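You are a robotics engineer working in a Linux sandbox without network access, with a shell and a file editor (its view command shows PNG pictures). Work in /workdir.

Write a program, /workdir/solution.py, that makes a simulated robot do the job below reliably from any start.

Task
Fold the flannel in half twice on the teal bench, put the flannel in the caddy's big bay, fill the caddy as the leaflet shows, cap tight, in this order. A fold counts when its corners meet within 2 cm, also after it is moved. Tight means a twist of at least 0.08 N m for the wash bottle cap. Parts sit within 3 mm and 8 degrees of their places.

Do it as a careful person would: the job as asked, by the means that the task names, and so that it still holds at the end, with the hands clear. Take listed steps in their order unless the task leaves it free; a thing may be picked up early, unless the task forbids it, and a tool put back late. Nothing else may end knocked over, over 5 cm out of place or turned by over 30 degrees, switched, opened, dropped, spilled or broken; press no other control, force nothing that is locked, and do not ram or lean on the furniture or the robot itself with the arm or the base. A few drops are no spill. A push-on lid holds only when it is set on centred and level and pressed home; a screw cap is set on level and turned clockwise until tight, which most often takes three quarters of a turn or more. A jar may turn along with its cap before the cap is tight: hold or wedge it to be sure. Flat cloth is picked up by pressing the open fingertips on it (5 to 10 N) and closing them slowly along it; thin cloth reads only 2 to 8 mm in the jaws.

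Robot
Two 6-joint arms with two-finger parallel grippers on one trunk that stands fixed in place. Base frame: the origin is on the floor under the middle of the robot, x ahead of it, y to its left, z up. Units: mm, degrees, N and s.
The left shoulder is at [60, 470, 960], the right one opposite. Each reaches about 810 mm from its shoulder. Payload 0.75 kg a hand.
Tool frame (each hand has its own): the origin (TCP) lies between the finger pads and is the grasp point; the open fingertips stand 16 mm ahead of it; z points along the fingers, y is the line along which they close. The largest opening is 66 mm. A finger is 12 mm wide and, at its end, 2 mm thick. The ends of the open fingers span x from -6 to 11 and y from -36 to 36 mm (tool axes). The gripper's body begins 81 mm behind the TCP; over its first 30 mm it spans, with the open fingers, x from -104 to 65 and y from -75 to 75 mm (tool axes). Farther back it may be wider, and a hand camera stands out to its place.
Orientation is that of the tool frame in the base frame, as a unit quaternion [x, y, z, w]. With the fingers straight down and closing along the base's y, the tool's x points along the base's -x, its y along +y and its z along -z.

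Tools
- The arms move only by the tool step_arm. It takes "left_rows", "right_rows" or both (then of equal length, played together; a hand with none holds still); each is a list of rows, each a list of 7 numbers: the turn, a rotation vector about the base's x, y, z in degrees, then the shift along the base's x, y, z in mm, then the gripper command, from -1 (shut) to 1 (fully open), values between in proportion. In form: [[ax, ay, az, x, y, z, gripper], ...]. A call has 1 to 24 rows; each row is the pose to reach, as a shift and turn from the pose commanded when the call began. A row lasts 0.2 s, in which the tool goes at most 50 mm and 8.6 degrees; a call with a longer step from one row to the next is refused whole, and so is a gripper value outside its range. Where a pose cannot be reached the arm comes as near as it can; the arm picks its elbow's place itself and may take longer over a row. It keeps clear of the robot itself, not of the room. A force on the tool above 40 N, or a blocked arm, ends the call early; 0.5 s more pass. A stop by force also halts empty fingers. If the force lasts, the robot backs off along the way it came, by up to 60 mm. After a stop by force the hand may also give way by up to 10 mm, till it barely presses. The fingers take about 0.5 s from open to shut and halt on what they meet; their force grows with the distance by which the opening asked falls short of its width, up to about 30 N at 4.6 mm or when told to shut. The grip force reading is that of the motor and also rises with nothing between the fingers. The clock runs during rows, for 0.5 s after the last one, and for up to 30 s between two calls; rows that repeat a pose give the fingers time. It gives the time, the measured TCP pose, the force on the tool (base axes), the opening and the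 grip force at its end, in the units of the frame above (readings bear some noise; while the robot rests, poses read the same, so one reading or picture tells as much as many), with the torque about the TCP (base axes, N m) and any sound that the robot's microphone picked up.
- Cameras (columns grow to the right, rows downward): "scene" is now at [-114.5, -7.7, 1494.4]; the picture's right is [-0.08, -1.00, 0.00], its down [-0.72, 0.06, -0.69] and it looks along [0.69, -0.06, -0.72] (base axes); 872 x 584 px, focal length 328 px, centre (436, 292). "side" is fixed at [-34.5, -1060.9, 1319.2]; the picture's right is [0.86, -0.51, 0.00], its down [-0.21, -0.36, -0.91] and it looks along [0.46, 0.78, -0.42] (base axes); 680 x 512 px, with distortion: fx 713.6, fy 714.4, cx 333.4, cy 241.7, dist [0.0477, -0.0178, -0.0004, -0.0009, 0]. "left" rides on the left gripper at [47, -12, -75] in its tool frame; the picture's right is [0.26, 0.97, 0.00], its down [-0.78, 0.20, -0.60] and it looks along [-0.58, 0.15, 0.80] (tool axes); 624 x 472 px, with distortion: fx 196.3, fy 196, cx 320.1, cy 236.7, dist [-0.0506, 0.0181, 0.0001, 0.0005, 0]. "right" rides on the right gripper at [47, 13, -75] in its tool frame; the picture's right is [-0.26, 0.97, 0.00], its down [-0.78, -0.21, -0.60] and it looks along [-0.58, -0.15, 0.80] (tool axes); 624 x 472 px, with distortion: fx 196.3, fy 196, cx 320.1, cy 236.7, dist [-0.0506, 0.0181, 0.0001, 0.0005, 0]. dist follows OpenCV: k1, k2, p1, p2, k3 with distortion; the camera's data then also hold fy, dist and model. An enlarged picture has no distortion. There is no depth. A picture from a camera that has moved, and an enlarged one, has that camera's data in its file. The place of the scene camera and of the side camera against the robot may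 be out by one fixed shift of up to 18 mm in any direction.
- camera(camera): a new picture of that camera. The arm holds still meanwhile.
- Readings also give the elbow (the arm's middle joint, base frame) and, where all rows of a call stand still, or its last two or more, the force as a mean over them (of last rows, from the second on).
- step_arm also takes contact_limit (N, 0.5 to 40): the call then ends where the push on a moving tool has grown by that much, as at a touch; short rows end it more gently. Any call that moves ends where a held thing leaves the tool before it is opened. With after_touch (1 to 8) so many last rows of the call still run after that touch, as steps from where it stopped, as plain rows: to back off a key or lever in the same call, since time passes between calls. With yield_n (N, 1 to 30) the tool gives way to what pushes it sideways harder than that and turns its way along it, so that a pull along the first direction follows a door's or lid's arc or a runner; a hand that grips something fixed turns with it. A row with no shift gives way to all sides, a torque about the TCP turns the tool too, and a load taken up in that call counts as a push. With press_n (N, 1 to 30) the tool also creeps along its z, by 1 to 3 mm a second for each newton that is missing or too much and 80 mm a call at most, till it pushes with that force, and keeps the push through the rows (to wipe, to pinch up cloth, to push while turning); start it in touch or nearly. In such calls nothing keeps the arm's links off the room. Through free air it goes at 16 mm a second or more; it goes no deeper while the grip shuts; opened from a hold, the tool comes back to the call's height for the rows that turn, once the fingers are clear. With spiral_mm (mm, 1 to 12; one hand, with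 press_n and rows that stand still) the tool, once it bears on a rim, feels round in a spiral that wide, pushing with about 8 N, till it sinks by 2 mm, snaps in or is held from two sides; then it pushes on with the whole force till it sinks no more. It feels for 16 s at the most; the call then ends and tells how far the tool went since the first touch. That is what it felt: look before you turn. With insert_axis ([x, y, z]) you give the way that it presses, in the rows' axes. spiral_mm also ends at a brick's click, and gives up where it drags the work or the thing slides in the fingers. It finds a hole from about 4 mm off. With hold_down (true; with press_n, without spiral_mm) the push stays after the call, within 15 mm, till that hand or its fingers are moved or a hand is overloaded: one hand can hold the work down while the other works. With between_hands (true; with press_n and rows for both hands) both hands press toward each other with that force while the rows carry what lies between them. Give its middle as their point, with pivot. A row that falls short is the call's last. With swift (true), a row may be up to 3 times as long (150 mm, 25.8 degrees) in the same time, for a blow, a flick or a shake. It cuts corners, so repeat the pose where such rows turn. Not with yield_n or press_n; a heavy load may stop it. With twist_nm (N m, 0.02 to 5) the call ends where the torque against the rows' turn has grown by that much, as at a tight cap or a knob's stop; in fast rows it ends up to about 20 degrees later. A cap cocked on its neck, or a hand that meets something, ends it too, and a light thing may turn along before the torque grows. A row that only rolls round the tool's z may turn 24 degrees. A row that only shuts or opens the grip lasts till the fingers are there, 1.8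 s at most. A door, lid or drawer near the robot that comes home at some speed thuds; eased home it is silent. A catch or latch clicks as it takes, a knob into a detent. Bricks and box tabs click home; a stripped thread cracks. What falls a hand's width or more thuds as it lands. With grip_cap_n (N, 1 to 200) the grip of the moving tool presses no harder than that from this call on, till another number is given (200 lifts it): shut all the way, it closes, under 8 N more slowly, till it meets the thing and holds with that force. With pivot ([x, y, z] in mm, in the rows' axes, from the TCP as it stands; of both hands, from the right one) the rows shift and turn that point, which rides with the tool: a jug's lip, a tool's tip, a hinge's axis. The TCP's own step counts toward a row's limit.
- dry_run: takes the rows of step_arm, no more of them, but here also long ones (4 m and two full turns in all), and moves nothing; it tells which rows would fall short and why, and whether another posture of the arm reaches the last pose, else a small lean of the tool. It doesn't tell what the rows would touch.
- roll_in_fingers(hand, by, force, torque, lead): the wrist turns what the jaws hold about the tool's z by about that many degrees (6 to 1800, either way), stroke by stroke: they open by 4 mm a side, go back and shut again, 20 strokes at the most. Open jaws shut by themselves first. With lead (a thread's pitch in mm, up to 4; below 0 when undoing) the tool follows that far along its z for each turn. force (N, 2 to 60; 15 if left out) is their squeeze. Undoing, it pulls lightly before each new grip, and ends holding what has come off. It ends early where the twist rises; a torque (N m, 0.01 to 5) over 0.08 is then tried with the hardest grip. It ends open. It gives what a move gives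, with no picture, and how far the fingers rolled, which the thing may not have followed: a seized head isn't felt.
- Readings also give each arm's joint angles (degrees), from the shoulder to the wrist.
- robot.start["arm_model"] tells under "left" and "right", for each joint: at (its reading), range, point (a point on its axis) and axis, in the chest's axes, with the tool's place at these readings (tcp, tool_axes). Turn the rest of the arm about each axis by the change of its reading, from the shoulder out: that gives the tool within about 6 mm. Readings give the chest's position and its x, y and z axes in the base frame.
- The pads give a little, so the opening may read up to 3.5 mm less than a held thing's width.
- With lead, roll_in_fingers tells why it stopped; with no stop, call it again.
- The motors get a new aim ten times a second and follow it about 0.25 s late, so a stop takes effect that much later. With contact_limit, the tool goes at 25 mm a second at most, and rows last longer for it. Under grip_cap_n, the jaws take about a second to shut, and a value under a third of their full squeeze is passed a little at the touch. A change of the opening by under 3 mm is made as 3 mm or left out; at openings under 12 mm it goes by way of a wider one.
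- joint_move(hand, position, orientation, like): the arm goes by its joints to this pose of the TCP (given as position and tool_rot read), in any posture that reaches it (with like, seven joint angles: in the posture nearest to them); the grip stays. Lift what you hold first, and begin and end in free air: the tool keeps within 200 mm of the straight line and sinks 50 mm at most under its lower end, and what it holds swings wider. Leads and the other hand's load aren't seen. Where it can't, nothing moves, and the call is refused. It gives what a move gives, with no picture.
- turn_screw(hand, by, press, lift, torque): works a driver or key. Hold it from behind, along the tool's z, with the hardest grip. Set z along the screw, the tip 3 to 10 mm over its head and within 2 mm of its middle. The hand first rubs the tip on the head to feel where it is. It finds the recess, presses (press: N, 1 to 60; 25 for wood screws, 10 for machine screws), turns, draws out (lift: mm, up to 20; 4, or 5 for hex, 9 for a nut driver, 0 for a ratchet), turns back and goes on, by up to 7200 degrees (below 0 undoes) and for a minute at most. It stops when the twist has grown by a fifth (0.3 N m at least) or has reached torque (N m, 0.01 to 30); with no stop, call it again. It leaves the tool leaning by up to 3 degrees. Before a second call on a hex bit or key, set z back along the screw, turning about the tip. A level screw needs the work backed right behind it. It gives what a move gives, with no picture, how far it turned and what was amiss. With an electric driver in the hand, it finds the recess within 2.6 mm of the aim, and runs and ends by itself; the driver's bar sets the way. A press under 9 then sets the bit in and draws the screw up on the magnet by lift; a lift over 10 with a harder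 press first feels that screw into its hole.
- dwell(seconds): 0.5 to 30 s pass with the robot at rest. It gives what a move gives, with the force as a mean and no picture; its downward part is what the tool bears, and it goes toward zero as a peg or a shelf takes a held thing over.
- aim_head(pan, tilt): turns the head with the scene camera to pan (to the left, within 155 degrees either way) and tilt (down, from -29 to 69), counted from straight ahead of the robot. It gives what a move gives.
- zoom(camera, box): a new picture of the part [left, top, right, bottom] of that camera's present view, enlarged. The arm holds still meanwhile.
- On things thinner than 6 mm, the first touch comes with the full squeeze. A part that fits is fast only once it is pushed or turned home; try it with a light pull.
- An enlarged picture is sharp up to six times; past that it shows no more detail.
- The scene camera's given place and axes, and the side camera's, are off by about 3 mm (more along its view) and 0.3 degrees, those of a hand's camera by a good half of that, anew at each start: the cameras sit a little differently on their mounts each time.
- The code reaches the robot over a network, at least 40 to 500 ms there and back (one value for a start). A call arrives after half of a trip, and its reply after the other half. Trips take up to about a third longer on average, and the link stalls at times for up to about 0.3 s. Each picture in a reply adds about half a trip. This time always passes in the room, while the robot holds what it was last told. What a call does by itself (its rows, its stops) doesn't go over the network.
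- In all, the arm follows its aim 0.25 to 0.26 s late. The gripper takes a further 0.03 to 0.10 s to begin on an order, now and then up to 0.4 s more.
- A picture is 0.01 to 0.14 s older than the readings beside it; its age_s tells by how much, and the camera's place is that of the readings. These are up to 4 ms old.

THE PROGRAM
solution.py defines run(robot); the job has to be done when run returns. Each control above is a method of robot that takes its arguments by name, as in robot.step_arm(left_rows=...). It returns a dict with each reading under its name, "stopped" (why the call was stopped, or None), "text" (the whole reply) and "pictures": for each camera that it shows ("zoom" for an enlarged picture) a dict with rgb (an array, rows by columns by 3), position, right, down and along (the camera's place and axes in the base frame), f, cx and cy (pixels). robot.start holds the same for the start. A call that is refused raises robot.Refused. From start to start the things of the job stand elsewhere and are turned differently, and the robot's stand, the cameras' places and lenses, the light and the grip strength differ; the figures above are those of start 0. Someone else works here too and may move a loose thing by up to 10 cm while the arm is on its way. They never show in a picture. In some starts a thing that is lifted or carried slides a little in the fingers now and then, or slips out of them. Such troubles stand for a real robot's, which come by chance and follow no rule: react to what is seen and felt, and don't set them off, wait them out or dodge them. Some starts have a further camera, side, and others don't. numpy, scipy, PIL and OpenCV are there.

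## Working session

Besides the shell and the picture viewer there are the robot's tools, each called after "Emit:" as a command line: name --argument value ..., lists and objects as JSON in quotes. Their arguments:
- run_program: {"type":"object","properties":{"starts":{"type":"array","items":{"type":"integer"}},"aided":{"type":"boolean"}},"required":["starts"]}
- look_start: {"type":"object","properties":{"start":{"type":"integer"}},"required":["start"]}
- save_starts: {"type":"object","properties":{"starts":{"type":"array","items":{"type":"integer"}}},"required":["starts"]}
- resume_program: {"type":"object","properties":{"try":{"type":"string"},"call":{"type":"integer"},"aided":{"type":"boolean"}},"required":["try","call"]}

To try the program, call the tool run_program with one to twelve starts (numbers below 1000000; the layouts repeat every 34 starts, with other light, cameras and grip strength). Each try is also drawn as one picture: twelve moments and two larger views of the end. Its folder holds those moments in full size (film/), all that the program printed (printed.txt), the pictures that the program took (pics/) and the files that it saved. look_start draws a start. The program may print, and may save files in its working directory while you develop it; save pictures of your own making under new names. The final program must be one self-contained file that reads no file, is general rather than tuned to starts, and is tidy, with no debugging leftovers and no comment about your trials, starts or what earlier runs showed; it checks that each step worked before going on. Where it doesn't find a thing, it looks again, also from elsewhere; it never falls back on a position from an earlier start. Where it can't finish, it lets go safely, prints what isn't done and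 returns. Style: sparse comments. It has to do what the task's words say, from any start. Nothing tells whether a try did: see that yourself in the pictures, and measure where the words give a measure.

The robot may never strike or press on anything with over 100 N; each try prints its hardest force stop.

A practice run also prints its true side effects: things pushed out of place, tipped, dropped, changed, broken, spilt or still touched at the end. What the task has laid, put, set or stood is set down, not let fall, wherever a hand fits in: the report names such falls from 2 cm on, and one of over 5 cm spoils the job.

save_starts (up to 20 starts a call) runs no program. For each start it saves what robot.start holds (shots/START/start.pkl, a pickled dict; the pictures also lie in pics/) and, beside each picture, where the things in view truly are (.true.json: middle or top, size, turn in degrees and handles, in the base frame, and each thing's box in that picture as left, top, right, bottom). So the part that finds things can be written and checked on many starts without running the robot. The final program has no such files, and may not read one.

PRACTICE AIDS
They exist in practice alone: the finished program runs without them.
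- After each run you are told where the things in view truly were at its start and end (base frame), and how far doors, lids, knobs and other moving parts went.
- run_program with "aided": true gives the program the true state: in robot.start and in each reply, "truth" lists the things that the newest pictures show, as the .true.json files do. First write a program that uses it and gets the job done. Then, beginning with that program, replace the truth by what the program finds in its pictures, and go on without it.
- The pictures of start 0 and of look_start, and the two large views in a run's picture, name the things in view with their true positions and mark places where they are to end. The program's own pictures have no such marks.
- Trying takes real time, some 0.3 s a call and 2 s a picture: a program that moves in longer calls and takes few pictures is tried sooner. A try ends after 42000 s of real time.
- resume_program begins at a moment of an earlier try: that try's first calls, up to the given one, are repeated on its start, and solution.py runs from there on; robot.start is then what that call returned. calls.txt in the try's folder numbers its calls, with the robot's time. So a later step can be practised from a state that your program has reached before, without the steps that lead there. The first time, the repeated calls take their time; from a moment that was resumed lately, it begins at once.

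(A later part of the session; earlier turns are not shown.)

```bash
cd /workdir && cat src/m_bench.py src/e_room.py && cat src/c_fit.py
```

```text
# ---------------------------------------------------------------- getting to know the bench

class Bench:
    """The two arms and the scene camera, brought into one frame by way of the caddy."""

    def __init__(self, robot):
        self.robot = robot
        self.left, self.right = Arm(robot, "left"), Arm(robot, "right")
        self.scene_fix = np.eye(4)
        self.caddy = self.area = None

    def scene(self, around=None):
        """A scene picture, enlarged about these points if any are given."""
        if around is None:
            view = self.wide = View(self.robot.camera(camera="scene")["pictures"]["scene"])
        else:
            self.wide.T = self.scene_fix @ self.wide.told
            view = View(self.robot.zoom(camera="scene", box=self.wide.box_about(around))["pictures"]["zoom"])
        view.T = self.scene_fix @ view.told
        return view

    def rise(self, arm, height):
        if arm.aim[2, 3] < BENCH + height - 10:
            arm.go(arm.raised(arm.aim, height))
        arm.sync()

    def park(self, arm):
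        side = np.sign(arm.shoulder[1])
        target = hand_pose(arm.shoulder + vec(270, -20 * side, 80), 0)
        if norm(gap(target, arm.T)[:3]) > 40:
            self.rise(arm, 170)
            arm.swing(target)

    def find_caddy(self):
        """Finds the caddy with the scene camera; the first sight of it fixes that camera's place."""
        for arm in (self.left, self.right):
            arm.sync()
            self.park(arm)
        first = self.caddy is None
        doubt = vec(12, 12, 11, 0.35 * DEG, 0.35 * DEG, 2 * DEG) if first else vec(8, 8, 1, 0.2 * DEG, 0.2 * DEG, 2 * DEG)
        for pan, tilt in ((-4, 49), (-4, 58), (-25, 49), (20, 49)):
            self.robot.aim_head(pan=pan, tilt=tilt)
            score, rough = spot_caddy(self.scene())
            if score < 0.25:
                continue
            fit = fit_caddy(self.scene(apply(rough, OUTLINE * 1.12)), rough, np.diag(doubt ** 2))
            note('survey', score, fit.share, fit.count, fit.T[:3, 3], rotvec_of(fit.T[:3, :3]) / DEG)  #dev
            if fit.share > (0.55 if first else 0.4):
                self.caddy = flat_pose(*fit.T[:2, 3], heading(fit.T[:3, 0]))
                if first:
                    self.scene_fix, self.area = self.caddy @ inv(fit.T), self.caddy[:3, 3].copy()
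                return
        raise Trouble("the caddy was not found")

    def sight(self, arm, view):
        """Corrects an arm's model, and the view, by the caddy in its picture."""
        M = lever(self.caddy[:3, 3] - view.eye)
        fit = fit_caddy(view, self.caddy, M @ arm.camera_cov() @ M.T)
        camera = self.caddy @ inv(fit.T) @ view.T
        note('sight', arm.side, fit.share, fit.count, gap(camera, view.T) / vec(1, 1, 1, DEG, DEG, DEG))  #dev
        if fit.share < 0.55 or fit.count < 120:
            return False
        M = lever(view.eye - self.caddy[:3, 3])
        arm.learn(camera, M @ np.linalg.inv(fit.info + 1e-6 * np.eye(6)) @ M.T)
        view.T = camera
        return True

    def calibrate(self, arm):
        middle = apply(self.caddy, (-30, 0, 0))
        way, far = arm.bearing(middle), norm((middle - arm.shoulder)[:2])
        good = 0
        for swing, back, height, turn, lean in ((0, 140, 190, 0, 0), (16, 170, 140, 25, 0), (-16, 60, 140, -25, 20),
                                                (0, 230, 130, 0, 25), (8, 40, 150, 45, -8), (-8, 120, 220, -10, 0)):
            p = arm.shoulder + toward(way + swing) * min(far - back, 540 + 2 * lean)
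            p[2] = BENCH + height
            facing = heading(middle - p)
            arm.swing(hand_pose(p, way + np.clip(wrap(facing - way) + turn, -70, 70), lean, way + swing))
            view = arm.look()
            arm.find_fingers(view)
            good += self.sight(arm, view)
            if good == 5:
                break
        if good < 3:
            raise Trouble(f"the {arm.side} hand could not make out the caddy")
# ---------------------------------------------------------------- keeping clear

def lattice(low, high, step):
    axes = [np.linspace(a, b, int((b - a) / step + 1.6)) for a, b in zip(low, high)]
    return np.stack(np.meshgrid(*axes), -1).reshape(-1, 3)


def hand_points(width):
    """Points over the fingers and over the side of the gripper's body that faces them, in the tool frame."""
    finger = np.concatenate([lattice((-2 - 0.35 * d, 0.085 * d, TIP - d), (9 + 0.27 * d, min(3 + 0.44 * d, 28), TIP - d), 8)
                             for d in (0, 5, 10, 16, 23, 31, 40, 50, 60, 72)]) + vec(0, width / 2, 0)
    return np.concatenate([finger, finger * vec(1, -1, 1), lattice((-19, -76, -90), (19, 76, -73), 16),
                           lattice((19, -27, -90), (64, 27, -70), 14), lattice((-116, -22, -125), (-40, 22, -92), 19)])


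class Solid:
    """A prism on a rounded rectangle, along the z of T."""

    def __init__(self, T, a, b, low, high, rounding=0.0):
        self.back, self.core, self.span, self.rounding = inv(T), vec(a, b) - rounding, (low, high), rounding

    def distance(self, points):
        p = apply(self.back, points)
        out = np.abs(p[..., :2]) - self.core
        side = np.linalg.norm(np.maximum(out, 0), axis=-1) + np.minimum(out.max(-1), 0) - self.rounding
        over = np.maximum(self.span[0] - p[..., 2], p[..., 2] - self.span[1])
        return np.where((side > 0) & (over > 0), np.hypot(side, over), np.maximum(side, over))


def clearance(poses, points, solids):
    """For each pose of these points, their least distance from the solids."""
    poses = np.asarray(poses)
    moved = np.einsum("nij,pj->npi", poses[:, :3, :3], points) + poses[:, None, :3, 3]
    reach = np.linalg.norm(points, axis=1).max() + 30
    least = np.full(len(poses), 30.0)
    for solid in solids:
        near = solid.distance(poses[:, :3, 3]) < reach
        if near.any():
            least[near] = np.minimum(least[near], solid.distance(moved[near]).min(1))
    return least


def caddy_solids(caddy):
    solids = [Solid(caddy @ pose((low + high) / 2 * vec(1, 1, 0)), *(high - low)[:2] / 2, -20, high[2])
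              for low, high in SOLIDS]
    return solids + [Solid(caddy @ pose(at * vec(1, 1, 0)), radius, radius, 0, top, radius)
                     for at, radius, top in ((SHORT_PEG, 3.5, 31), (TALL_PEG, 3.5, 43), (SOCKET, 11.5, 28))]


def part_solids(kind, T):
    solids = []
    for piece in kind.pieces:
        a, b = piece[:, :2].max(0)
        solids.append(Solid(T, a, b, piece[:, 2].min(), piece[:, 2].max(), a if abs(piece[:, :2]).sum(1).max() < 1.5 * a
                            and abs(a - b) < 1 else 2))
    return solids
# ---------------------------------------------------------------- fitting models to edges

# One finger and its carriage, as convex pieces in the tool frame, counted from its inner face.
FINGER = [
    np.array([[x, y, z] for ends, y, z in [((-1, 9.2), -1, 14.7), ((-1, 9.2), 3.5, 14.7), ((-23, 21), 4, -46),
                                           ((-21, 19), 28, -40)] for x in ends]),
    np.array([[x, y, z] for ends, z in [((-23, 22), -42), ((-28, 29.5), -55), ((-24, 22), -76)] for x in ends
              for y in (4, 29)]),
]


def profiles(image, pixels, normals, offsets, along=(-1, 0, 1)):
    """Samples of the image across each edge."""
    tangents = np.stack([-normals[:, 1], normals[:, 0]], 1)
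    line = pixels[:, None] + normals[:, None] * offsets[None, :, None]
    return sum(cv2.remap(image, (line + k * tangents[:, None]).astype(np.float32), None, cv2.INTER_LINEAR,
                         borderMode=cv2.BORDER_REPLICATE) for k in along) / len(along)


def find_edges(image, pixels, normals, reach, least):
    """The nearest strong step along each normal: a rise in a grey image, any change in a colour one."""
    offsets = np.arange(-reach - 2.5, reach + 2.6, 0.5)
    slope = 2 * ndimage.gaussian_filter1d(profiles(image, pixels, normals, offsets), 1.6, axis=1, order=1)
    if slope.ndim == 3:
        slope = np.sqrt((slope ** 2).mean(2))
    peak = (slope[:, 1:-1] >= slope[:, :-2]) & (slope[:, 1:-1] >= slope[:, 2:]) & (slope[:, 1:-1] > least)
    score = peak * np.sqrt(np.maximum(slope[:, 1:-1], 0)) * np.exp(-0.7 * (offsets[1:-1] / reach) ** 2)
    k = score[:, 4:-4].argmax(1) + 5
    rows = np.arange(len(pixels))
    a, b, c = slope[rows, k - 1], slope[rows, k], slope[rows, k + 1]
    found = offsets[k] + 0.25 * np.clip((a - c) / np.minimum(a - 2 * b + c, -1e-6), -1, 1)
    return found, peak[rows, k - 1]


def edge_normals(view, points, tangents):
    pixels = view.project(points)
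    t = unit(view.project(points + 0.3 * tangents) - pixels)
    return pixels, np.stack([-t[:, 1], t[:, 0]], 1)


class Fit:
    """A model's pose in a view, refined from a guess with covariance cov by laying its edges on the picture's."""

    def __init__(self, view, T, cov, stages, guess=None, near=0.8):
        self.T, self.cov, self.share, self.count = T, cov, 0.0, 0
        guess = T if guess is None else guess
        prior = np.linalg.inv(cov)
        for edges, image, reach, least in stages:
            local, pixels, normals = edges(view, self.T)
            total = len(local)
            if total < 15:
                return
            offset, found = find_edges(image, pixels, normals, reach, least)
            if found.sum() < 12:
                return
            local, normals = local[found], normals[found]
            target = pixels[found] + normals * offset[found, None]
            for scale in (0.5, 0.3, 0.2, 0.15):
                points = apply(self.T, local)
                pixels = view.project(points)
                miss = ((target - pixels) * normals).sum(1)
                pull = np.stack([((view.project(points + 0.01 * e) - pixels) * normals).sum(1)
                                 for e in np.eye(3)], 1) * 100
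                J = np.c_[pull, np.cross(points - self.T[:3, 3], pull)]
                # Neighbouring edge points err together, so each counts for less.
                weight = 0.5 / (1 + (miss / (scale * max(reach, 2.5))) ** 2) / max(1, reach / 3) ** 2
                self.info = J.T @ (J * weight[:, None])
                step = np.linalg.solve(self.info + prior, J.T @ (weight * miss) + prior @ gap(guess, self.T))
                self.T = nudged(self.T, step)
        self.cov = np.linalg.inv(self.info + prior)
        self.count = int((np.abs(miss - J @ step) < near).sum())
        self.share = self.count / total


def fit_fingers(view, mount, width):
    """The camera's true place on the hand, from the outline of the open fingertips; None if they don't show."""
    heel, toe = vec(-0.44, width / 2 - 0.68, 14.15), vec(8.64, width / 2 - 0.68, 14.15)
    lines = [(heel, toe - heel, np.linspace(0.15, 0.85, 7)), (heel, vec(-0.358, 0.098, -1), np.linspace(2, 40, 14)),
             (toe + vec(0, 3.53, 0), vec(0.215, 0.392, -1), np.linspace(2, 22, 9))]
    local, tangents, cores = np.array([np.array([start + way * k, unit(way), (0, width / 2 + 4, -4)]) * (1, side, 1)
                                       for side in (-1, 1) for start, way, steps in lines
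                                       for k in steps]).transpose(1, 0, 2)

    def edges(view, T):
        pixels, normals = edge_normals(view, apply(T, local), tangents)
        outward = np.sign(((pixels - view.project(apply(T, cores))) * normals).sum(1))
        return local, pixels, normals * outward[:, None]

    view = copy.copy(view)
    view.T = mount
    grey = 16 * np.sqrt(view.rgb.max(2).astype(np.float32))
    M = lever(-mount[:3, 3])
    fit = Fit(view, np.eye(4), M @ spread(2.0, 0.2) @ M.T, [(edges, grey, reach, 3) for reach in (9, 7, 5, 3, 2)])
    return inv(fit.T) @ mount if fit.share > 0.8 else None


# ---------------------------------------------------------------- the caddy (its own frame, z from the bench)

FLOOR, RIM = 13.0, 22.0
BAY = vec(66.5, 0, 8)
SHORT_PEG, TALL_PEG, SOCKET = vec(-68, 60, FLOOR), vec(-68, -4, FLOOR), vec(-62, -64, FLOOR)
LONG_FRAME, SQUARE_FRAME = vec(-130, 36, FLOOR), vec(-127, -64, FLOOR)
OUTLINE = np.array([[-165, -103, 0], [165, -103, 0], [165, 103, 0], [-165, 103, 0]], float)


def frame_walls(centre, a, b, wall, foot, top):
    x, y = centre[:2]
    return [[[x - a, y - b, foot], [x - a + wall, y + b, top]], [[x + a - wall, y - b, foot], [x + a, y + b, top]],
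            [[x - a, y - b, foot], [x + a, y - b + wall, top]], [[x - a, y + b - wall, foot], [x + a, y + b, top]]]


WALLS = np.array(frame_walls((0, 0), 165, 103, 6, 0, RIM) + [[[-31.9, -97, FLOOR], [-26.2, 97, RIM - 0.05]]]
                 + frame_walls(LONG_FRAME, 21.8, 54.8, 3.9, FLOOR, RIM - 0.05)
                 + frame_walls(SQUARE_FRAME, 22.57, 22.57, 3.9, FLOOR, 28), float)
SOLIDS = np.concatenate([WALLS, [[[-26, -97, 0], [159, 97, 8]], [[-159, -97, 0], [-26, 97, FLOOR]]]])


def wall_edges(step=4.0):
    lines = [(vec(-159, s * 97, FLOOR), vec(-32, s * 97, FLOOR)) for s in (-1, 1)]
    lines.append((vec(-159, -97, FLOOR), vec(-159, 97, FLOOR)))
    for low, high in WALLS:
        corners = box_corners(low, high)
        lines += [(corners[i], corners[i | bit]) for i in range(8) for bit in (1, 2, 4) if not i & bit]
    points, tangents = [], []
    for a, b in lines:
        count = max(1, int(norm(b - a) / step))
        points += [a + (b - a) * (k + 0.5) / count for k in range(count)]
        tangents += [unit(b - a)] * count
    return np.array(points), np.array(tangents)


WALL_POINTS, WALL_TANGENTS = wall_edges()


def first_hit(boxes, eye, rays):
    rays = np.where(np.abs(rays) < 1e-9, 1e-9, rays)[:, None]
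    a, b = (boxes[None, :, 0] - eye) / rays, (boxes[None, :, 1] - eye) / rays
    near, far = np.minimum(a, b).max(-1), np.maximum(a, b).min(-1)
    near = np.where((near <= far) & (near > 0), near, 1e6)
    return np.where(near.min(1) < 1e6, near.argmin(1), -1), near.min(1)


def caddy_edges(view, T, creases=True):
    """The caddy's visible edges, with normals that point to the brighter wood."""
    pixels, normals = edge_normals(view, apply(T, WALL_POINTS), WALL_TANGENTS @ T[:3, :3].T)
    eye = apply(inv(T), view.eye)
    keep = np.nonzero(view.sees(pixels))[0]
    to = WALL_POINTS[keep] - eye
    keep = keep[first_hit(SOLIDS, eye, unit(to))[1] > np.linalg.norm(to, axis=1) - 0.05]
    pixels, normals = pixels[keep], normals[keep]

    def level(offset):
        rays = view.rays(pixels + normals * offset) @ T[:3, :3]
        solid, distance = first_hit(SOLIDS, eye, rays)
        top = creases & (eye[2] + rays[:, 2] * distance > SOLIDS[solid, 1, 2] - 1e-3)
        return np.where((solid < 0) | (solid > len(WALLS)), 0, np.where(solid == len(WALLS), -1, 1 + top))

    a, b = level(0.3), level(-0.3)
    clear = (a != b) & (a >= 0) & (b >= 0) & (a == level(2.0)) & (b == level(-2.0))
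    return WALL_POINTS[keep][clear], pixels[clear], (normals * np.where(a > b, 1, -1)[:, None])[clear]


def caddy_outline(view, T):
    return caddy_edges(view, T, creases=False)


def fit_caddy(view, T, cov):
    """Finds the caddy near T; where the guess is loose, tries turns of the view first."""
    rgb = view.rgb.astype(np.float32)
    if view.f[0] > 600:
        rgb = cv2.GaussianBlur(rgb, (0, 0), 0.9)
    hue, wood = rgb[..., 0] - rgb[..., 1], rgb[..., 0] - 0.6 * rgb[..., 1]
    fine = [(caddy_edges, wood, reach, 2.5) for reach in (2.5, 2, 2)]
    local, pixels, normals = caddy_outline(view, T)
    if len(local) < 30:
        return Fit(view, T, cov, [])
    points = apply(T, local[::len(local) // 150 + 1])
    normals = normals[::len(local) // 150 + 1]
    root = np.linalg.cholesky(cov)
    drift = np.mean(sum(((view.project(apply(nudged(T, d), local)) - pixels) ** 2).sum(1) for d in root.T)) ** 0.5
    starts = [T]
    if drift > 3:
        soft = cv2.GaussianBlur(hue, (0, 0), max(2.0, drift / 8))
        slope = np.dstack([cv2.Sobel(soft, cv2.CV_32F, 1, 0), cv2.Sobel(soft, cv2.CV_32F, 0, 1)])
        slope /= np.linalg.norm(slope, axis=2, keepdims=True) + 12
        draws = np.random.default_rng(0).normal(size=(6000, 6)) @ root.T * 1.2
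        for shrink in (0.35, 0.15, 0):
            arm = points - T[:3, 3]
            swing = np.cross(draws[:, None, 3:], arm)
            moved = points + draws[:, None, :3] + swing + np.cross(draws[:, None, 3:], swing) / 2
            at = np.clip(view.project(moved), 0, view.size - 1).round().astype(int)
            order = np.argsort(-(slope[at[..., 1], at[..., 0]] * normals).sum((1, 2)))
            best = draws[order[:20]]
            draws = np.repeat(best, 150, 0) + np.random.default_rng(1).normal(size=(3000, 6)) @ root.T * shrink
        starts += [nudged(T, d) for d in best[[0, 4, 12]]]
    rough = [(caddy_outline, hue, reach, 2.0) for reach in ((8, 6, 4, 3) if drift > 3 else (4, 3))]
    fits = []
    for start in starts[::-1]:
        fits.append(Fit(view, start, cov, rough + fine, guess=T))
        if fits[-1].share > 0.85:
            break
    return max(fits, key=lambda fit: fit.count)


def spot_caddy(view):
    """The caddy's rough pose from a wide view, by matching its plan."""
    plan = Plan((100, -650), (900, 500), 4.0)
    flat, valid = plan.warp(view, BENCH + 14)
    patch = Plan((-185, -185), (185, 185), 1.0)
    best = (-1.0, None)
    for yaw in range(-45, 46, 3):
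        turn = flat_pose(0, 0, yaw, 0)
        picture = np.full(patch.shape + (3,), (70, 110, 100), np.float32)
        for (low, high), colour in zip(SOLIDS[::-1], [(45, 58, 48), (165, 115, 70)] + [(175, 120, 72)] * len(WALLS)):
            picture[patch.fill(apply(turn, box_corners(low, high)[[0, 2, 6, 4]]))] = colour
        inside = patch.fill(apply(turn, OUTLINE * 1.12)).astype(np.float32)
        picture, inside = (cv2.resize(a, (93, 93), interpolation=cv2.INTER_AREA) for a in (picture, inside))
        score = cv2.matchTemplate(flat, picture, cv2.TM_CCOEFF_NORMED, mask=np.dstack([inside] * 3))
        score = np.nan_to_num(score, posinf=0, neginf=0) * valid[46:-46, 46:-46]
        cell = np.unravel_index(score.argmax(), score.shape)
        if score[cell] > best[0]:
            best = (float(score[cell]), flat_pose(*plan.world(np.add(cell, 46)), yaw))
    return best
```

```bash
cd /workdir && cat src/p_parts.py
```

```text
# ---------------------------------------------------------------- the parts

PAD = vec(3.5, 0, 11)
# The ways to hold each kind: height of the pads, width, whether it is round there, squeeze, and a cost.
HOLDS = {
    "weight": [(29, 28, True, 30, 0)],
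    "adapter": [(9.5, 38, True, 20, 0)],
    "stylus brush": [(27.5, 24.6, True, 15, 0)],
    "velvet brush": [(22, 34, False, 20, 0)],
    "bottle": [(48, 36, False, 15, 0), (72, 16, True, 20, 35)],
    "cap": [(9.5, 27, True, 15, 0)],
}
# The leaflet's steps: part, its place and turn in the caddy, and the height of what it has to pass over.
SEATS = [("weight", SHORT_PEG, 0, 30.5), ("adapter", TALL_PEG, 0, 42.5), ("adapter", TALL_PEG + 18 * UP, 0, 42.5),
         ("stylus brush", SOCKET, 0, 28), ("velvet brush", LONG_FRAME, 90, RIM), ("bottle", SQUARE_FRAME, 0, 28)]
CAP_ON, CAP_TRAVEL = 73.0, 6.0


class Part:
    def __init__(self, name):
        self.name, self.T, self.seat, self.fallen = name, None, None, False

    @property
    def kind(self):
        return KINDS[self.name]


class Parts(Bench):
    """Finds the loose parts and moves them with the right hand."""

    def __init__(self, robot):
        super().__init__(robot)
        self.parts = [Part(name) for name in KINDS for _ in range(2 if name == "adapter" else 1)]

    def known(self, but=None):
        for part in self.parts:
            if part.seat is not None:
                part.T = self.caddy @ part.seat
        return [part for part in self.parts if part.T is not None and part is not but]

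    def solids(self, but=None):
        x, y = self.area[:2]
        room = [Solid(flat_pose(self.right.error[6] - 115, 0), 300, 700, -100, 95),
                Solid(flat_pose(x + 345, y + 150), 100, 280, 0, 60), Solid(flat_pose(x + 380, y + 150), 100, 280, 0, 400)]
        return room + caddy_solids(self.caddy) + [s for part in self.known(but) for s in part_solids(part.kind, part.T)]

    # Finding

    def take_stock(self, view, low, high):
        """Brings the places of the loose parts up to date from a view of the bench within these bounds."""
        view = copy.copy(view)
        view.hide(apply(self.caddy, box_corners((-165, -103, 0), (165, 103, RIM))), 1)
        for part in self.known():
            if part.seat is not None:
                view.hide(apply(part.T, part.kind.points), 2)
        for name, kind in KINDS.items():
            loose = [part for part in self.parts if part.name == name and part.seat is None]
            hits = spot_parts(view, kind, low, high) if loose else []
            if kind.turn < 180 and any(part.fallen for part in loose):
                hits += spot_parts(view, kind, low, high, lying=True, most=3)
            for score, fit in sorted(hits, key=lambda hit: -hit[0] - 1.5 * hit[1].share):
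                if loose and view.sees(view.project(apply(fit.T, kind.middle)), 0):
                    note('  stock', name, score, fit.share, fit.count, fit.T[:3, 3], fit.T[:3, 2])  #dev
                    part = min(loose, key=lambda part: 25 if part.T is None else norm((part.T - fit.T)[:2, 3]))
                    loose.remove(part)
                    part.T = shifted(fit.T, UP * (BENCH - apply(fit.T, kind.points)[:, 2].min()))
                    view.hide(apply(fit.T, kind.points), 2)

    def outlooks(self, near=None):
        """Views of the bench, with their bounds: from the hand about a place, from the head, then from all over."""
        arm = self.right
        low, high = self.area + vec(-220, -520, 0), self.area + vec(330, -40, 0)
        spots = [low + (high - low) * vec(a, b, 0) for a, b in ((0.6, 0.75), (0.25, 0.75), (0.25, 0.3), (0.7, 0.3))]
        for spot in ([] if near is None else [near]) + [None] + spots + [self.caddy[:3, 3]]:
            if spot is None:
                self.park(arm)
                yield self.scene(box_corners(low, high + 40 * UP)), low, high
                continue
            way, far = arm.bearing(spot), norm((spot - arm.shoulder)[:2])
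            p = arm.shoulder + toward(way) * np.clip(far + 55, 260, 570)
            self.travel(hand_pose(vec(*p[:2], BENCH + 160), way, np.clip((far - 480) / 6, 0, 40)), width=OPEN)
            yield arm.look(np.r_[ring(150, 0), ring(110, 70)] + vec(*spot[:2], BENCH)), spot - 150, spot + 150

    def search(self, wanted, near=None):
        """Looks about until these parts are found. Returns whether they are."""
        for view, low, high in self.outlooks(near):
            keep_view(view, what='search', low=low, high=high)  #dev
            self.take_stock(view, low, high)
            if all(part.T is not None for part in wanted):
                return True
        return False

    def closely(self, part, doubt, view=None):
        """The pose of a part that is about where it is thought to be, as the hand sees it; else None."""
        view = view or self.right.look(widened(apply(part.T, part.kind.box), 18 + doubt))
        for other in self.known(part):
            if norm(apply(other.T, other.kind.middle) - view.eye) < norm(apply(part.T, part.kind.middle) - view.eye):
                view.hide(apply(other.T, other.kind.points))
        fit, score, guess = max(((*locate(view, part.kind, T, standing_doubt(part.kind, T, doubt, 2, 1.5 * doubt)), T)
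                                 for T in part.kind.either_way(part.T)), key=lambda hit: hit[0].share)
        note('  closely', part.name, score, fit.share, fit.count, gap(fit.T, part.T) / vec(1, 1, 1, DEG, DEG, DEG))  #dev
        keep_view(view, what='closely', name=part.name, T=fit.T, guess=part.T)  #dev
        return as_level_as(fit.T, guess) if fit.share > 0.5 and score > np.interp(fit.share, (0.6, 0.8), (0.35, 0.1)) else None

    def in_hand(self, part, view, held):
        """The pose of the held part in the tool frame, or None if it is not seen there."""
        guess = view.tool @ held
        axes = lever(guess[:3, 3] - apply(view.tool, PAD)) @ np.kron(np.eye(2), view.tool[:3, :3])
        for doubt in ((1, 0.4, 1.5, 0.8, 1.2, 0.8), (4, 0.6, 4, 2, 8, 3)):
            fit, score = locate(view, part.kind, guess, axes @ np.diag(doubt * vec(1, 1, 1, DEG, DEG, DEG)))
            note('  in hand', part.name, score, fit.share, fit.count, gap(inv(view.tool) @ fit.T, held) / vec(1, 1, 1, DEG, DEG, DEG))  #dev
            keep_view(view, what='held', name=part.name, T=fit.T, guess=guess)  #dev
            if fit.share > 0.58 and fit.count > 30:
                return inv(view.tool) @ fit.T
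        return None

    def caddy_in(self, view):
        """The caddy's pose as this view from the hand shows it."""
        for part in self.known():
            view.hide(apply(part.T, part.kind.points), 4)
        view.hide(apply(self.caddy, box_corners((-22, -93, 10), (155, 93, 24))))
        sigma = vec(2, 2, 2, 0.3 * DEG, 0.3 * DEG, 0.5 * DEG)
        fit = fit_caddy(view, self.caddy, np.diag(sigma ** 2))
        note('  caddy', fit.share, fit.count, gap(fit.T, self.caddy) / vec(1, 1, 1, DEG, DEG, DEG))  #dev
        if fit.share < 0.55 or fit.count < 60:
            return None
        self.caddy = flat_pose(*fit.T[:2, 3], heading(fit.T[:3, 0]))
        return fit.T

    # Planning

    def awkwardness(self, T):
        """A cost of this pose for the right arm; infinite if it is out of its range."""
        arm = self.right
        roll = abs(wrap(facing_of(T) - arm.bearing(T[:3, 3])))
        stretch, bend = arm.stretch(T), arm.bend(T)
        if stretch > -3 or roll > 125 or bend > 115:
            return np.inf
        return roll / 15 + max(0, stretch + 25) / 4 + max(0, 22 - bend)

    def grasps(self, part):
        """Ways to take a part, cheapest first: cost, tool pose in the part's frame, hold."""
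        ways = []
        for hold in HOLDS[part.name]:
            height, _, is_round, _, cost = hold
            if lies(part.T):
                foot = heading(-part.T[:3, 2])
                poses = [(lean / 10, inv(part.T) @ hand_pose(apply(part.T, UP * (height + 1.5)), foot + turn, lean, foot))
                         for turn in (0, 180) for lean in (45, 38, 52, 0)]
            else:
                poses = [(abs(lean) / 2 + 2 * abs(side) + 40 * bool(side),
                          hand_pose((0, 0, height + abs(lean) / 20), facing, lean) @ pose(R=rot((side * DEG, 0, 0))))
                         for facing in range(0, 360, 15 if is_round else part.kind.turn)
                         for lean in (0, 8, 16, 23, 30, 36, 42, 48, -8, -16)
                         for side in ((0,) if is_round else (0, -10, 10, -20, 20, -30, 30))]
            ways += [(cost + more + self.awkwardness(part.T @ G @ pose(-PAD)), G @ pose(-PAD), hold) for more, G in poses]
        ways = [way for way in ways if way[0] < np.inf]
        solids = self.solids(part)
        for hold in HOLDS[part.name]:
            chosen = [k for k, way in enumerate(ways) if way[2] is hold]
            if chosen:
                poses = [part.T @ ways[k][1] @ pose((0, 0, -back)) for k in chosen for back in (0, 25)]
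                room = clearance(poses, hand_points(min(hold[1] + 18, OPEN)), solids).reshape(-1, 2).min(1)
                for k, free in zip(chosen, room):
                    ways[k] = (ways[k][0] + crowding(free), *ways[k][1:])
        return sorted((way for way in ways if way[0] < np.inf), key=lambda way: way[0])

    def placings(self, part, held, width, target):
        """The cheapest way to have the held part at this pose, or at one that looks the same: cost and pose."""
        turns = [target @ flat_pose(0, 0, yaw, 0) for yaw in range(0, 360, part.kind.turn or 15)]
        poses = [T @ inv(held) for T in turns]
        costs = [self.awkwardness(T) + self.awkwardness(shifted(T, 40 * UP)) if T[2, 2] < -0.55 else np.inf for T in poses]
        room = clearance(poses, hand_points(width + 10), self.solids(part))
        return min(((cost / 2 + crowding(free), T) for cost, free, T in zip(costs, room, turns)), key=lambda way: way[0])

    def travel(self, T, load=None, but=None, **options):
        """Takes the right hand up, over everything and down to T. load: points of what it holds, in its frame."""
        arm = self.right
        arm.sync()
        points = hand_points(arm.width) if load is None else np.r_[hand_points(arm.width), load]
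        solids = self.solids(but) + [Solid(flat_pose(0, 0), 2000, 2000, -100, 20 if load is not None else 85)]
        for height in range(0, 260, 10):
            ends = [arm.raised(end, height) for end in (arm.aim, T)]
            way = arm.arc(*ends, 25)
            if clearance(way, points, solids).min() >= 14:
                break
        arm.go(ends[0], *arm.arc(*ends)[1:], T, **options)

    # Handling

    def pick(self, part, target, near=None):
        """Takes a part so that it can be brought to the target. Returns its pose in the hand, and the hold."""
        arm = self.right
        for _ in range(6):
            if part.T is None and not self.search([part], near):
                raise Trouble(f"the {part.name} was not found")
            ways = self.grasps(part)
            if not ways:
                raise Trouble(f"there is no way to take the {part.name}")
            cost, G, hold = min(((cost + min(self.placings(part, inv(G), hold[1], target)[0], 100), G, hold)
                                 for cost, G, hold in ways[:25]), key=lambda way: way[0])
            note('pick', part.name, cost, 'tilt', 180 - tilt_of(G), 'facing', facing_of(part.T @ G), hold)  #dev
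            opening, near = min(hold[1] + 18, OPEN), apply(part.T, part.kind.middle)
            above = max(part.kind.height - hold[0], 15 * lies(part.T)) + 14
            self.travel(part.T @ G @ pose((0, 0, -above - 30)), width=opening)
            planned, part.T = part.T, self.closely(part, 6)
            if part.T is None or norm(gap(part.T, planned) * vec(1, 1, 0, 0, 0, 40)) > 15:
                continue
            arm.go(part.T @ G @ pose((0, 0, -above)), speed=80, trim=True)
            planned, part.T = part.T, self.closely(part, 2)
            if part.T is None or norm(gap(part.T, planned)[3:]) > 0.5:
                continue
            arm.go(part.T @ G, speed=50, trim=True)
            arm.settle(part.T @ G, PAD, within=1.2, depth=1.5, turn=2.0, tries=4)
            held = inv(arm.T) @ part.T
            arm.set_width(hold[1] + 5)
            arm.set_width(0, grip_cap_n=hold[3])
            note('  gripped', arm.width, float(arm.value('grasp_force')), gap(held, inv(G))[:3])  #dev
            if abs(arm.width - hold[1] + 1) < 4:
                return shifted(held, vec(0, -apply(held, UP * hold[0])[1], 0)), hold
            self.let_go(part, hold)
        raise Trouble(f"the {part.name} could not be picked up")

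    def let_go(self, part, hold):
        arm = self.right
        arm.set_width(min(hold[1] + 9, OPEN), 2)
        arm.go(arm.aim @ pose((0, 0, -(part.kind.height - hold[0] + 25))), speed=60)

    def held_now(self, part, held, around):
        """Looks at the held part and at these points. Returns the view, and the part's pose in the hand."""
        arm = self.right
        view = arm.look(np.r_[apply(arm.T @ held, widened(part.kind.box, 8)), around])
        seen = self.in_hand(part, view, held)
        if seen is None and arm.width < 10:
            raise Stopped("the fingers hold nothing")
        held = held if seen is None else seen
        view.hide(apply(view.tool @ held, part.kind.points), 5)
        return view, held

    def insert(self, part, held, hold, seat, top):
        """Brings the held part over its seat, lowers it and lets go once it has gone in; else sets it down."""
        arm = self.right
        cost, target = self.placings(part, held, hold[1], self.caddy @ seat)
        if cost == np.inf or not hold[2] and abs(held[1, 2]) > 0.1:
            return self.set_down(part, held, hold)
        seat = inv(self.caddy) @ target
        over = top - seat[2, 3]
        self.travel(shifted(target, UP * (over + 12)) @ inv(held), apply(held, part.kind.points[::7]), speed=130)
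        for _ in range(5):
            view, held = self.held_now(part, held, apply(target, ring(80, 0)))
            caddy = self.caddy_in(view)
            if caddy is None:
                caddy = self.regain_caddy(part, held)
                self.travel(shifted(caddy @ seat, UP * (over + 12)) @ inv(held), apply(held, part.kind.points[::7]))
            target = caddy @ seat
            foot, ready = held[:3, 3], shifted(target, UP * (over + 3)) @ inv(held)
            arm.go(ready, speed=40, trim=True)
            arm.settle(ready, foot, within=1.0, depth=1.5, turn=1.2)
            arm.go(shifted(target, UP * max(over - 8, -1)) @ inv(held), speed=25, trim=True)
            note('  entered', apply(arm.T, foot) - target[:3, 3], over, arm.value('wrist_force'))  #dev
            if apply(arm.T, foot)[2] - target[2, 3] < over - 4:
                arm.go(shifted(target, -2 * UP) @ inv(held), speed=35)
                note('  down', apply(arm.T, foot) - target[:3, 3], arm.value('wrist_force'))  #dev
                if apply(arm.T, foot)[2] - target[2, 3] < 4:
                    part.seat = seat
                    return self.let_go(part, hold)
            arm.go(shifted(target, UP * (over + 7)) @ inv(held), speed=40)
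        self.set_down(part, held, hold)

    def regain_caddy(self, part, held):
        """With a part in the hand: finds the caddy again in a wide view, or else with the scene camera."""
        view = self.right.look()
        view.hide(apply(view.tool @ held, part.kind.points), 5)
        caddy = self.caddy_in(view)
        if caddy is None:
            self.find_caddy()
        return self.caddy if caddy is None else caddy

    def set_down(self, part, held, hold):
        """Puts the held part on a free place of the bench where it is easy to take up again."""
        arm, kind, solids = self.right, part.kind, self.solids(part)
        spots = self.area + lattice((-120, -350, 0), (160, -170, 0), 20)
        room = np.min([solid.distance(spots + 10 * UP) for solid in solids], 0)
        spot = spots[np.argmax(np.minimum(room, 90) - abs(np.linalg.norm((spots - arm.shoulder)[:, :2], axis=1) - 400) / 8)]
        rest = np.eye(4)
        if lies(arm.T @ held):
            up = (arm.T @ held)[2, :3]
            rest = kind.on_side @ pose(R=rot(UP * (180 - heading(up)) * DEG))
        turns = [flat_pose(*spot[:2], arm.bearing(spot) + yaw) @ rest for yaw in range(-180, 180, 15)]
        room = clearance([T @ inv(held) for T in turns], hand_points(hold[1] + 10), solids)
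        target = turns[np.argmin([self.awkwardness(T @ inv(held)) + min(crowding(free), 500)
                                  + 15 * T[:3, 2] @ toward(arm.bearing(spot)) for T, free in zip(turns, room)])]
        note('set down', part.name, spot)  #dev
        self.travel(shifted(target, 20 * UP) @ inv(held), apply(held, kind.points[::7]), speed=130)
        held = self.held_now(part, held, ring(50, 0) + spot)[1]
        arm.go(shifted(target, 6 * UP) @ inv(held), speed=40, trim=True)
        arm.go(shifted(target, -2 * UP) @ inv(held), speed=25, trim=True)
        part.T, part.fallen = target, True
        self.let_go(part, hold)

    def seated(self, part):
        """How far over its seat the part is seen to stand; None if it is not seen there."""
        self.known()
        view = self.right.look(np.r_[apply(part.T, part.kind.box), apply(self.caddy @ part.seat, ring(80, 0))])
        caddy = self.caddy_in(copy.copy(view))
        part.T = (self.caddy if caddy is None else caddy) @ part.seat
        planned, seen = part.T, self.closely(part, 2, view)
        if seen is None or norm((seen - planned)[:2, 3]) > 3:
            return None
        return seen[2, 3] - planned[2, 3]

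    def put(self, name, seat, top):
        """Puts a part of this kind in a seat of the caddy, and sees that it is there."""
        arm, near = self.right, None
        part = min((part for part in self.parts if part.name == name and part.seat is None), key=lambda part: part.T is None)
        for _ in range(8):
            try:
                held, hold = self.pick(part, self.caddy @ seat, near)
                part.T = None
                arm.go(arm.raised(arm.aim, arm.aim[2, 3] - BENCH + 15), speed=50)
                self.insert(part, held, hold, seat, top)
            except Stopped as stop:
                note('STOPPED', name, stop)  #dev
                near, part.T, part.seat, part.fallen = apply(arm.T, PAD), None, None, True
                arm.set_width(min(HOLDS[name][0][1] + 12, OPEN))
                arm.go(arm.aim @ pose((0, 0, -45)), speed=60)
                continue
            if part.seat is not None:
                rise = self.seated(part)
                note('SEATED', name, rise)  #dev
                if rise is not None and -6 < rise < 3.5:
                    return part
                part.seat = None
        raise Trouble(f"the {name} could not be put in its place")

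    # The cap

    def twist(self, cap, by, step):
        """Grips the cap from above and turns it clockwise. Returns after how many degrees it resisted, or None."""
        arm = self.right
        middle = apply(cap.T, 8 * UP)
        way = arm.bearing(middle)

        def at(turn):
            return hand_pose(middle, way + turn) @ pose((-1.5, 0, -PAD[2]))

        turns = np.arange(by / 2, -by / 2 - 0.1, -step)
        arm.go(*(at(turn) for turn in np.linspace(wrap(arm.facing - way), turns[0], 4)[1:]), width=42, speed=120)
        arm.settle(at(turns[0]), PAD, within=1.0, depth=1.5, turn=1.2)
        arm.set_width(32)
        arm.set_width(0, grip_cap_n=19)
        resisted = None
        try:
            if abs(arm.width - 25.5) < 3:
                arm.follow([at(turn) for turn in turns[1:]], twist_nm=0.12)
        except Stopped as stop:
            if "torque" in str(stop):
                resisted = turns[0] - wrap(arm.facing - way)
        note('  twist', by, resisted, arm.width, arm.value('wrist_torque'), arm.value('wrist_force'))  #dev
        arm.set_width(42)
        arm.sync()
        return resisted

    def screw_down(self, cap):
        """Turns the cap until it is down on the bottle and twice in a row resists the twist."""
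        arm, resisted = self.right, None
        self.known()
        arm.go(hand_pose(apply(cap.T, 45 * UP), arm.facing), width=42, speed=80)
        for _ in range(14):
            rise = self.seated(cap)
            if rise is None:
                return False
            cap.T = shifted(cap.T, rise * UP)
            firm = resisted is not None
            resisted = self.twist(cap, *((40, 2.5) if firm else (230, 4.8)))
            note('CAP', rise, firm, resisted, [(t['yaw'], t['foot_top_z'][0], t['centre']) for n in ('wash bottle cap', 'record wash bottle') for t in true_thing(self.robot, n)])  #dev
            if firm and resisted is not None and resisted < 15:
                arm.go(shifted(arm.aim, 40 * UP), speed=60)
                return rise < -CAP_TRAVEL / 2
        return False

    def fill(self):
        self.search(self.parts)
        for name, at, yaw, top in SEATS:
            bottle = self.put(name, pose(at) @ flat_pose(0, 0, yaw, 0), top)
            checkpoint(self, 'part%d' % sum(p.seat is not None for p in self.parts))  #dev
        cap = self.put("cap", bottle.seat @ pose((0, 0, CAP_ON)), FLOOR + bottle.kind.height)
        checkpoint(self, 'capon')  #dev
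        if not self.screw_down(cap):
            raise Trouble("the cap is not screwed tight")


def crowding(free):
    return np.inf if free < 2.5 else max(0, 12 - free) ** 2 / 3
```

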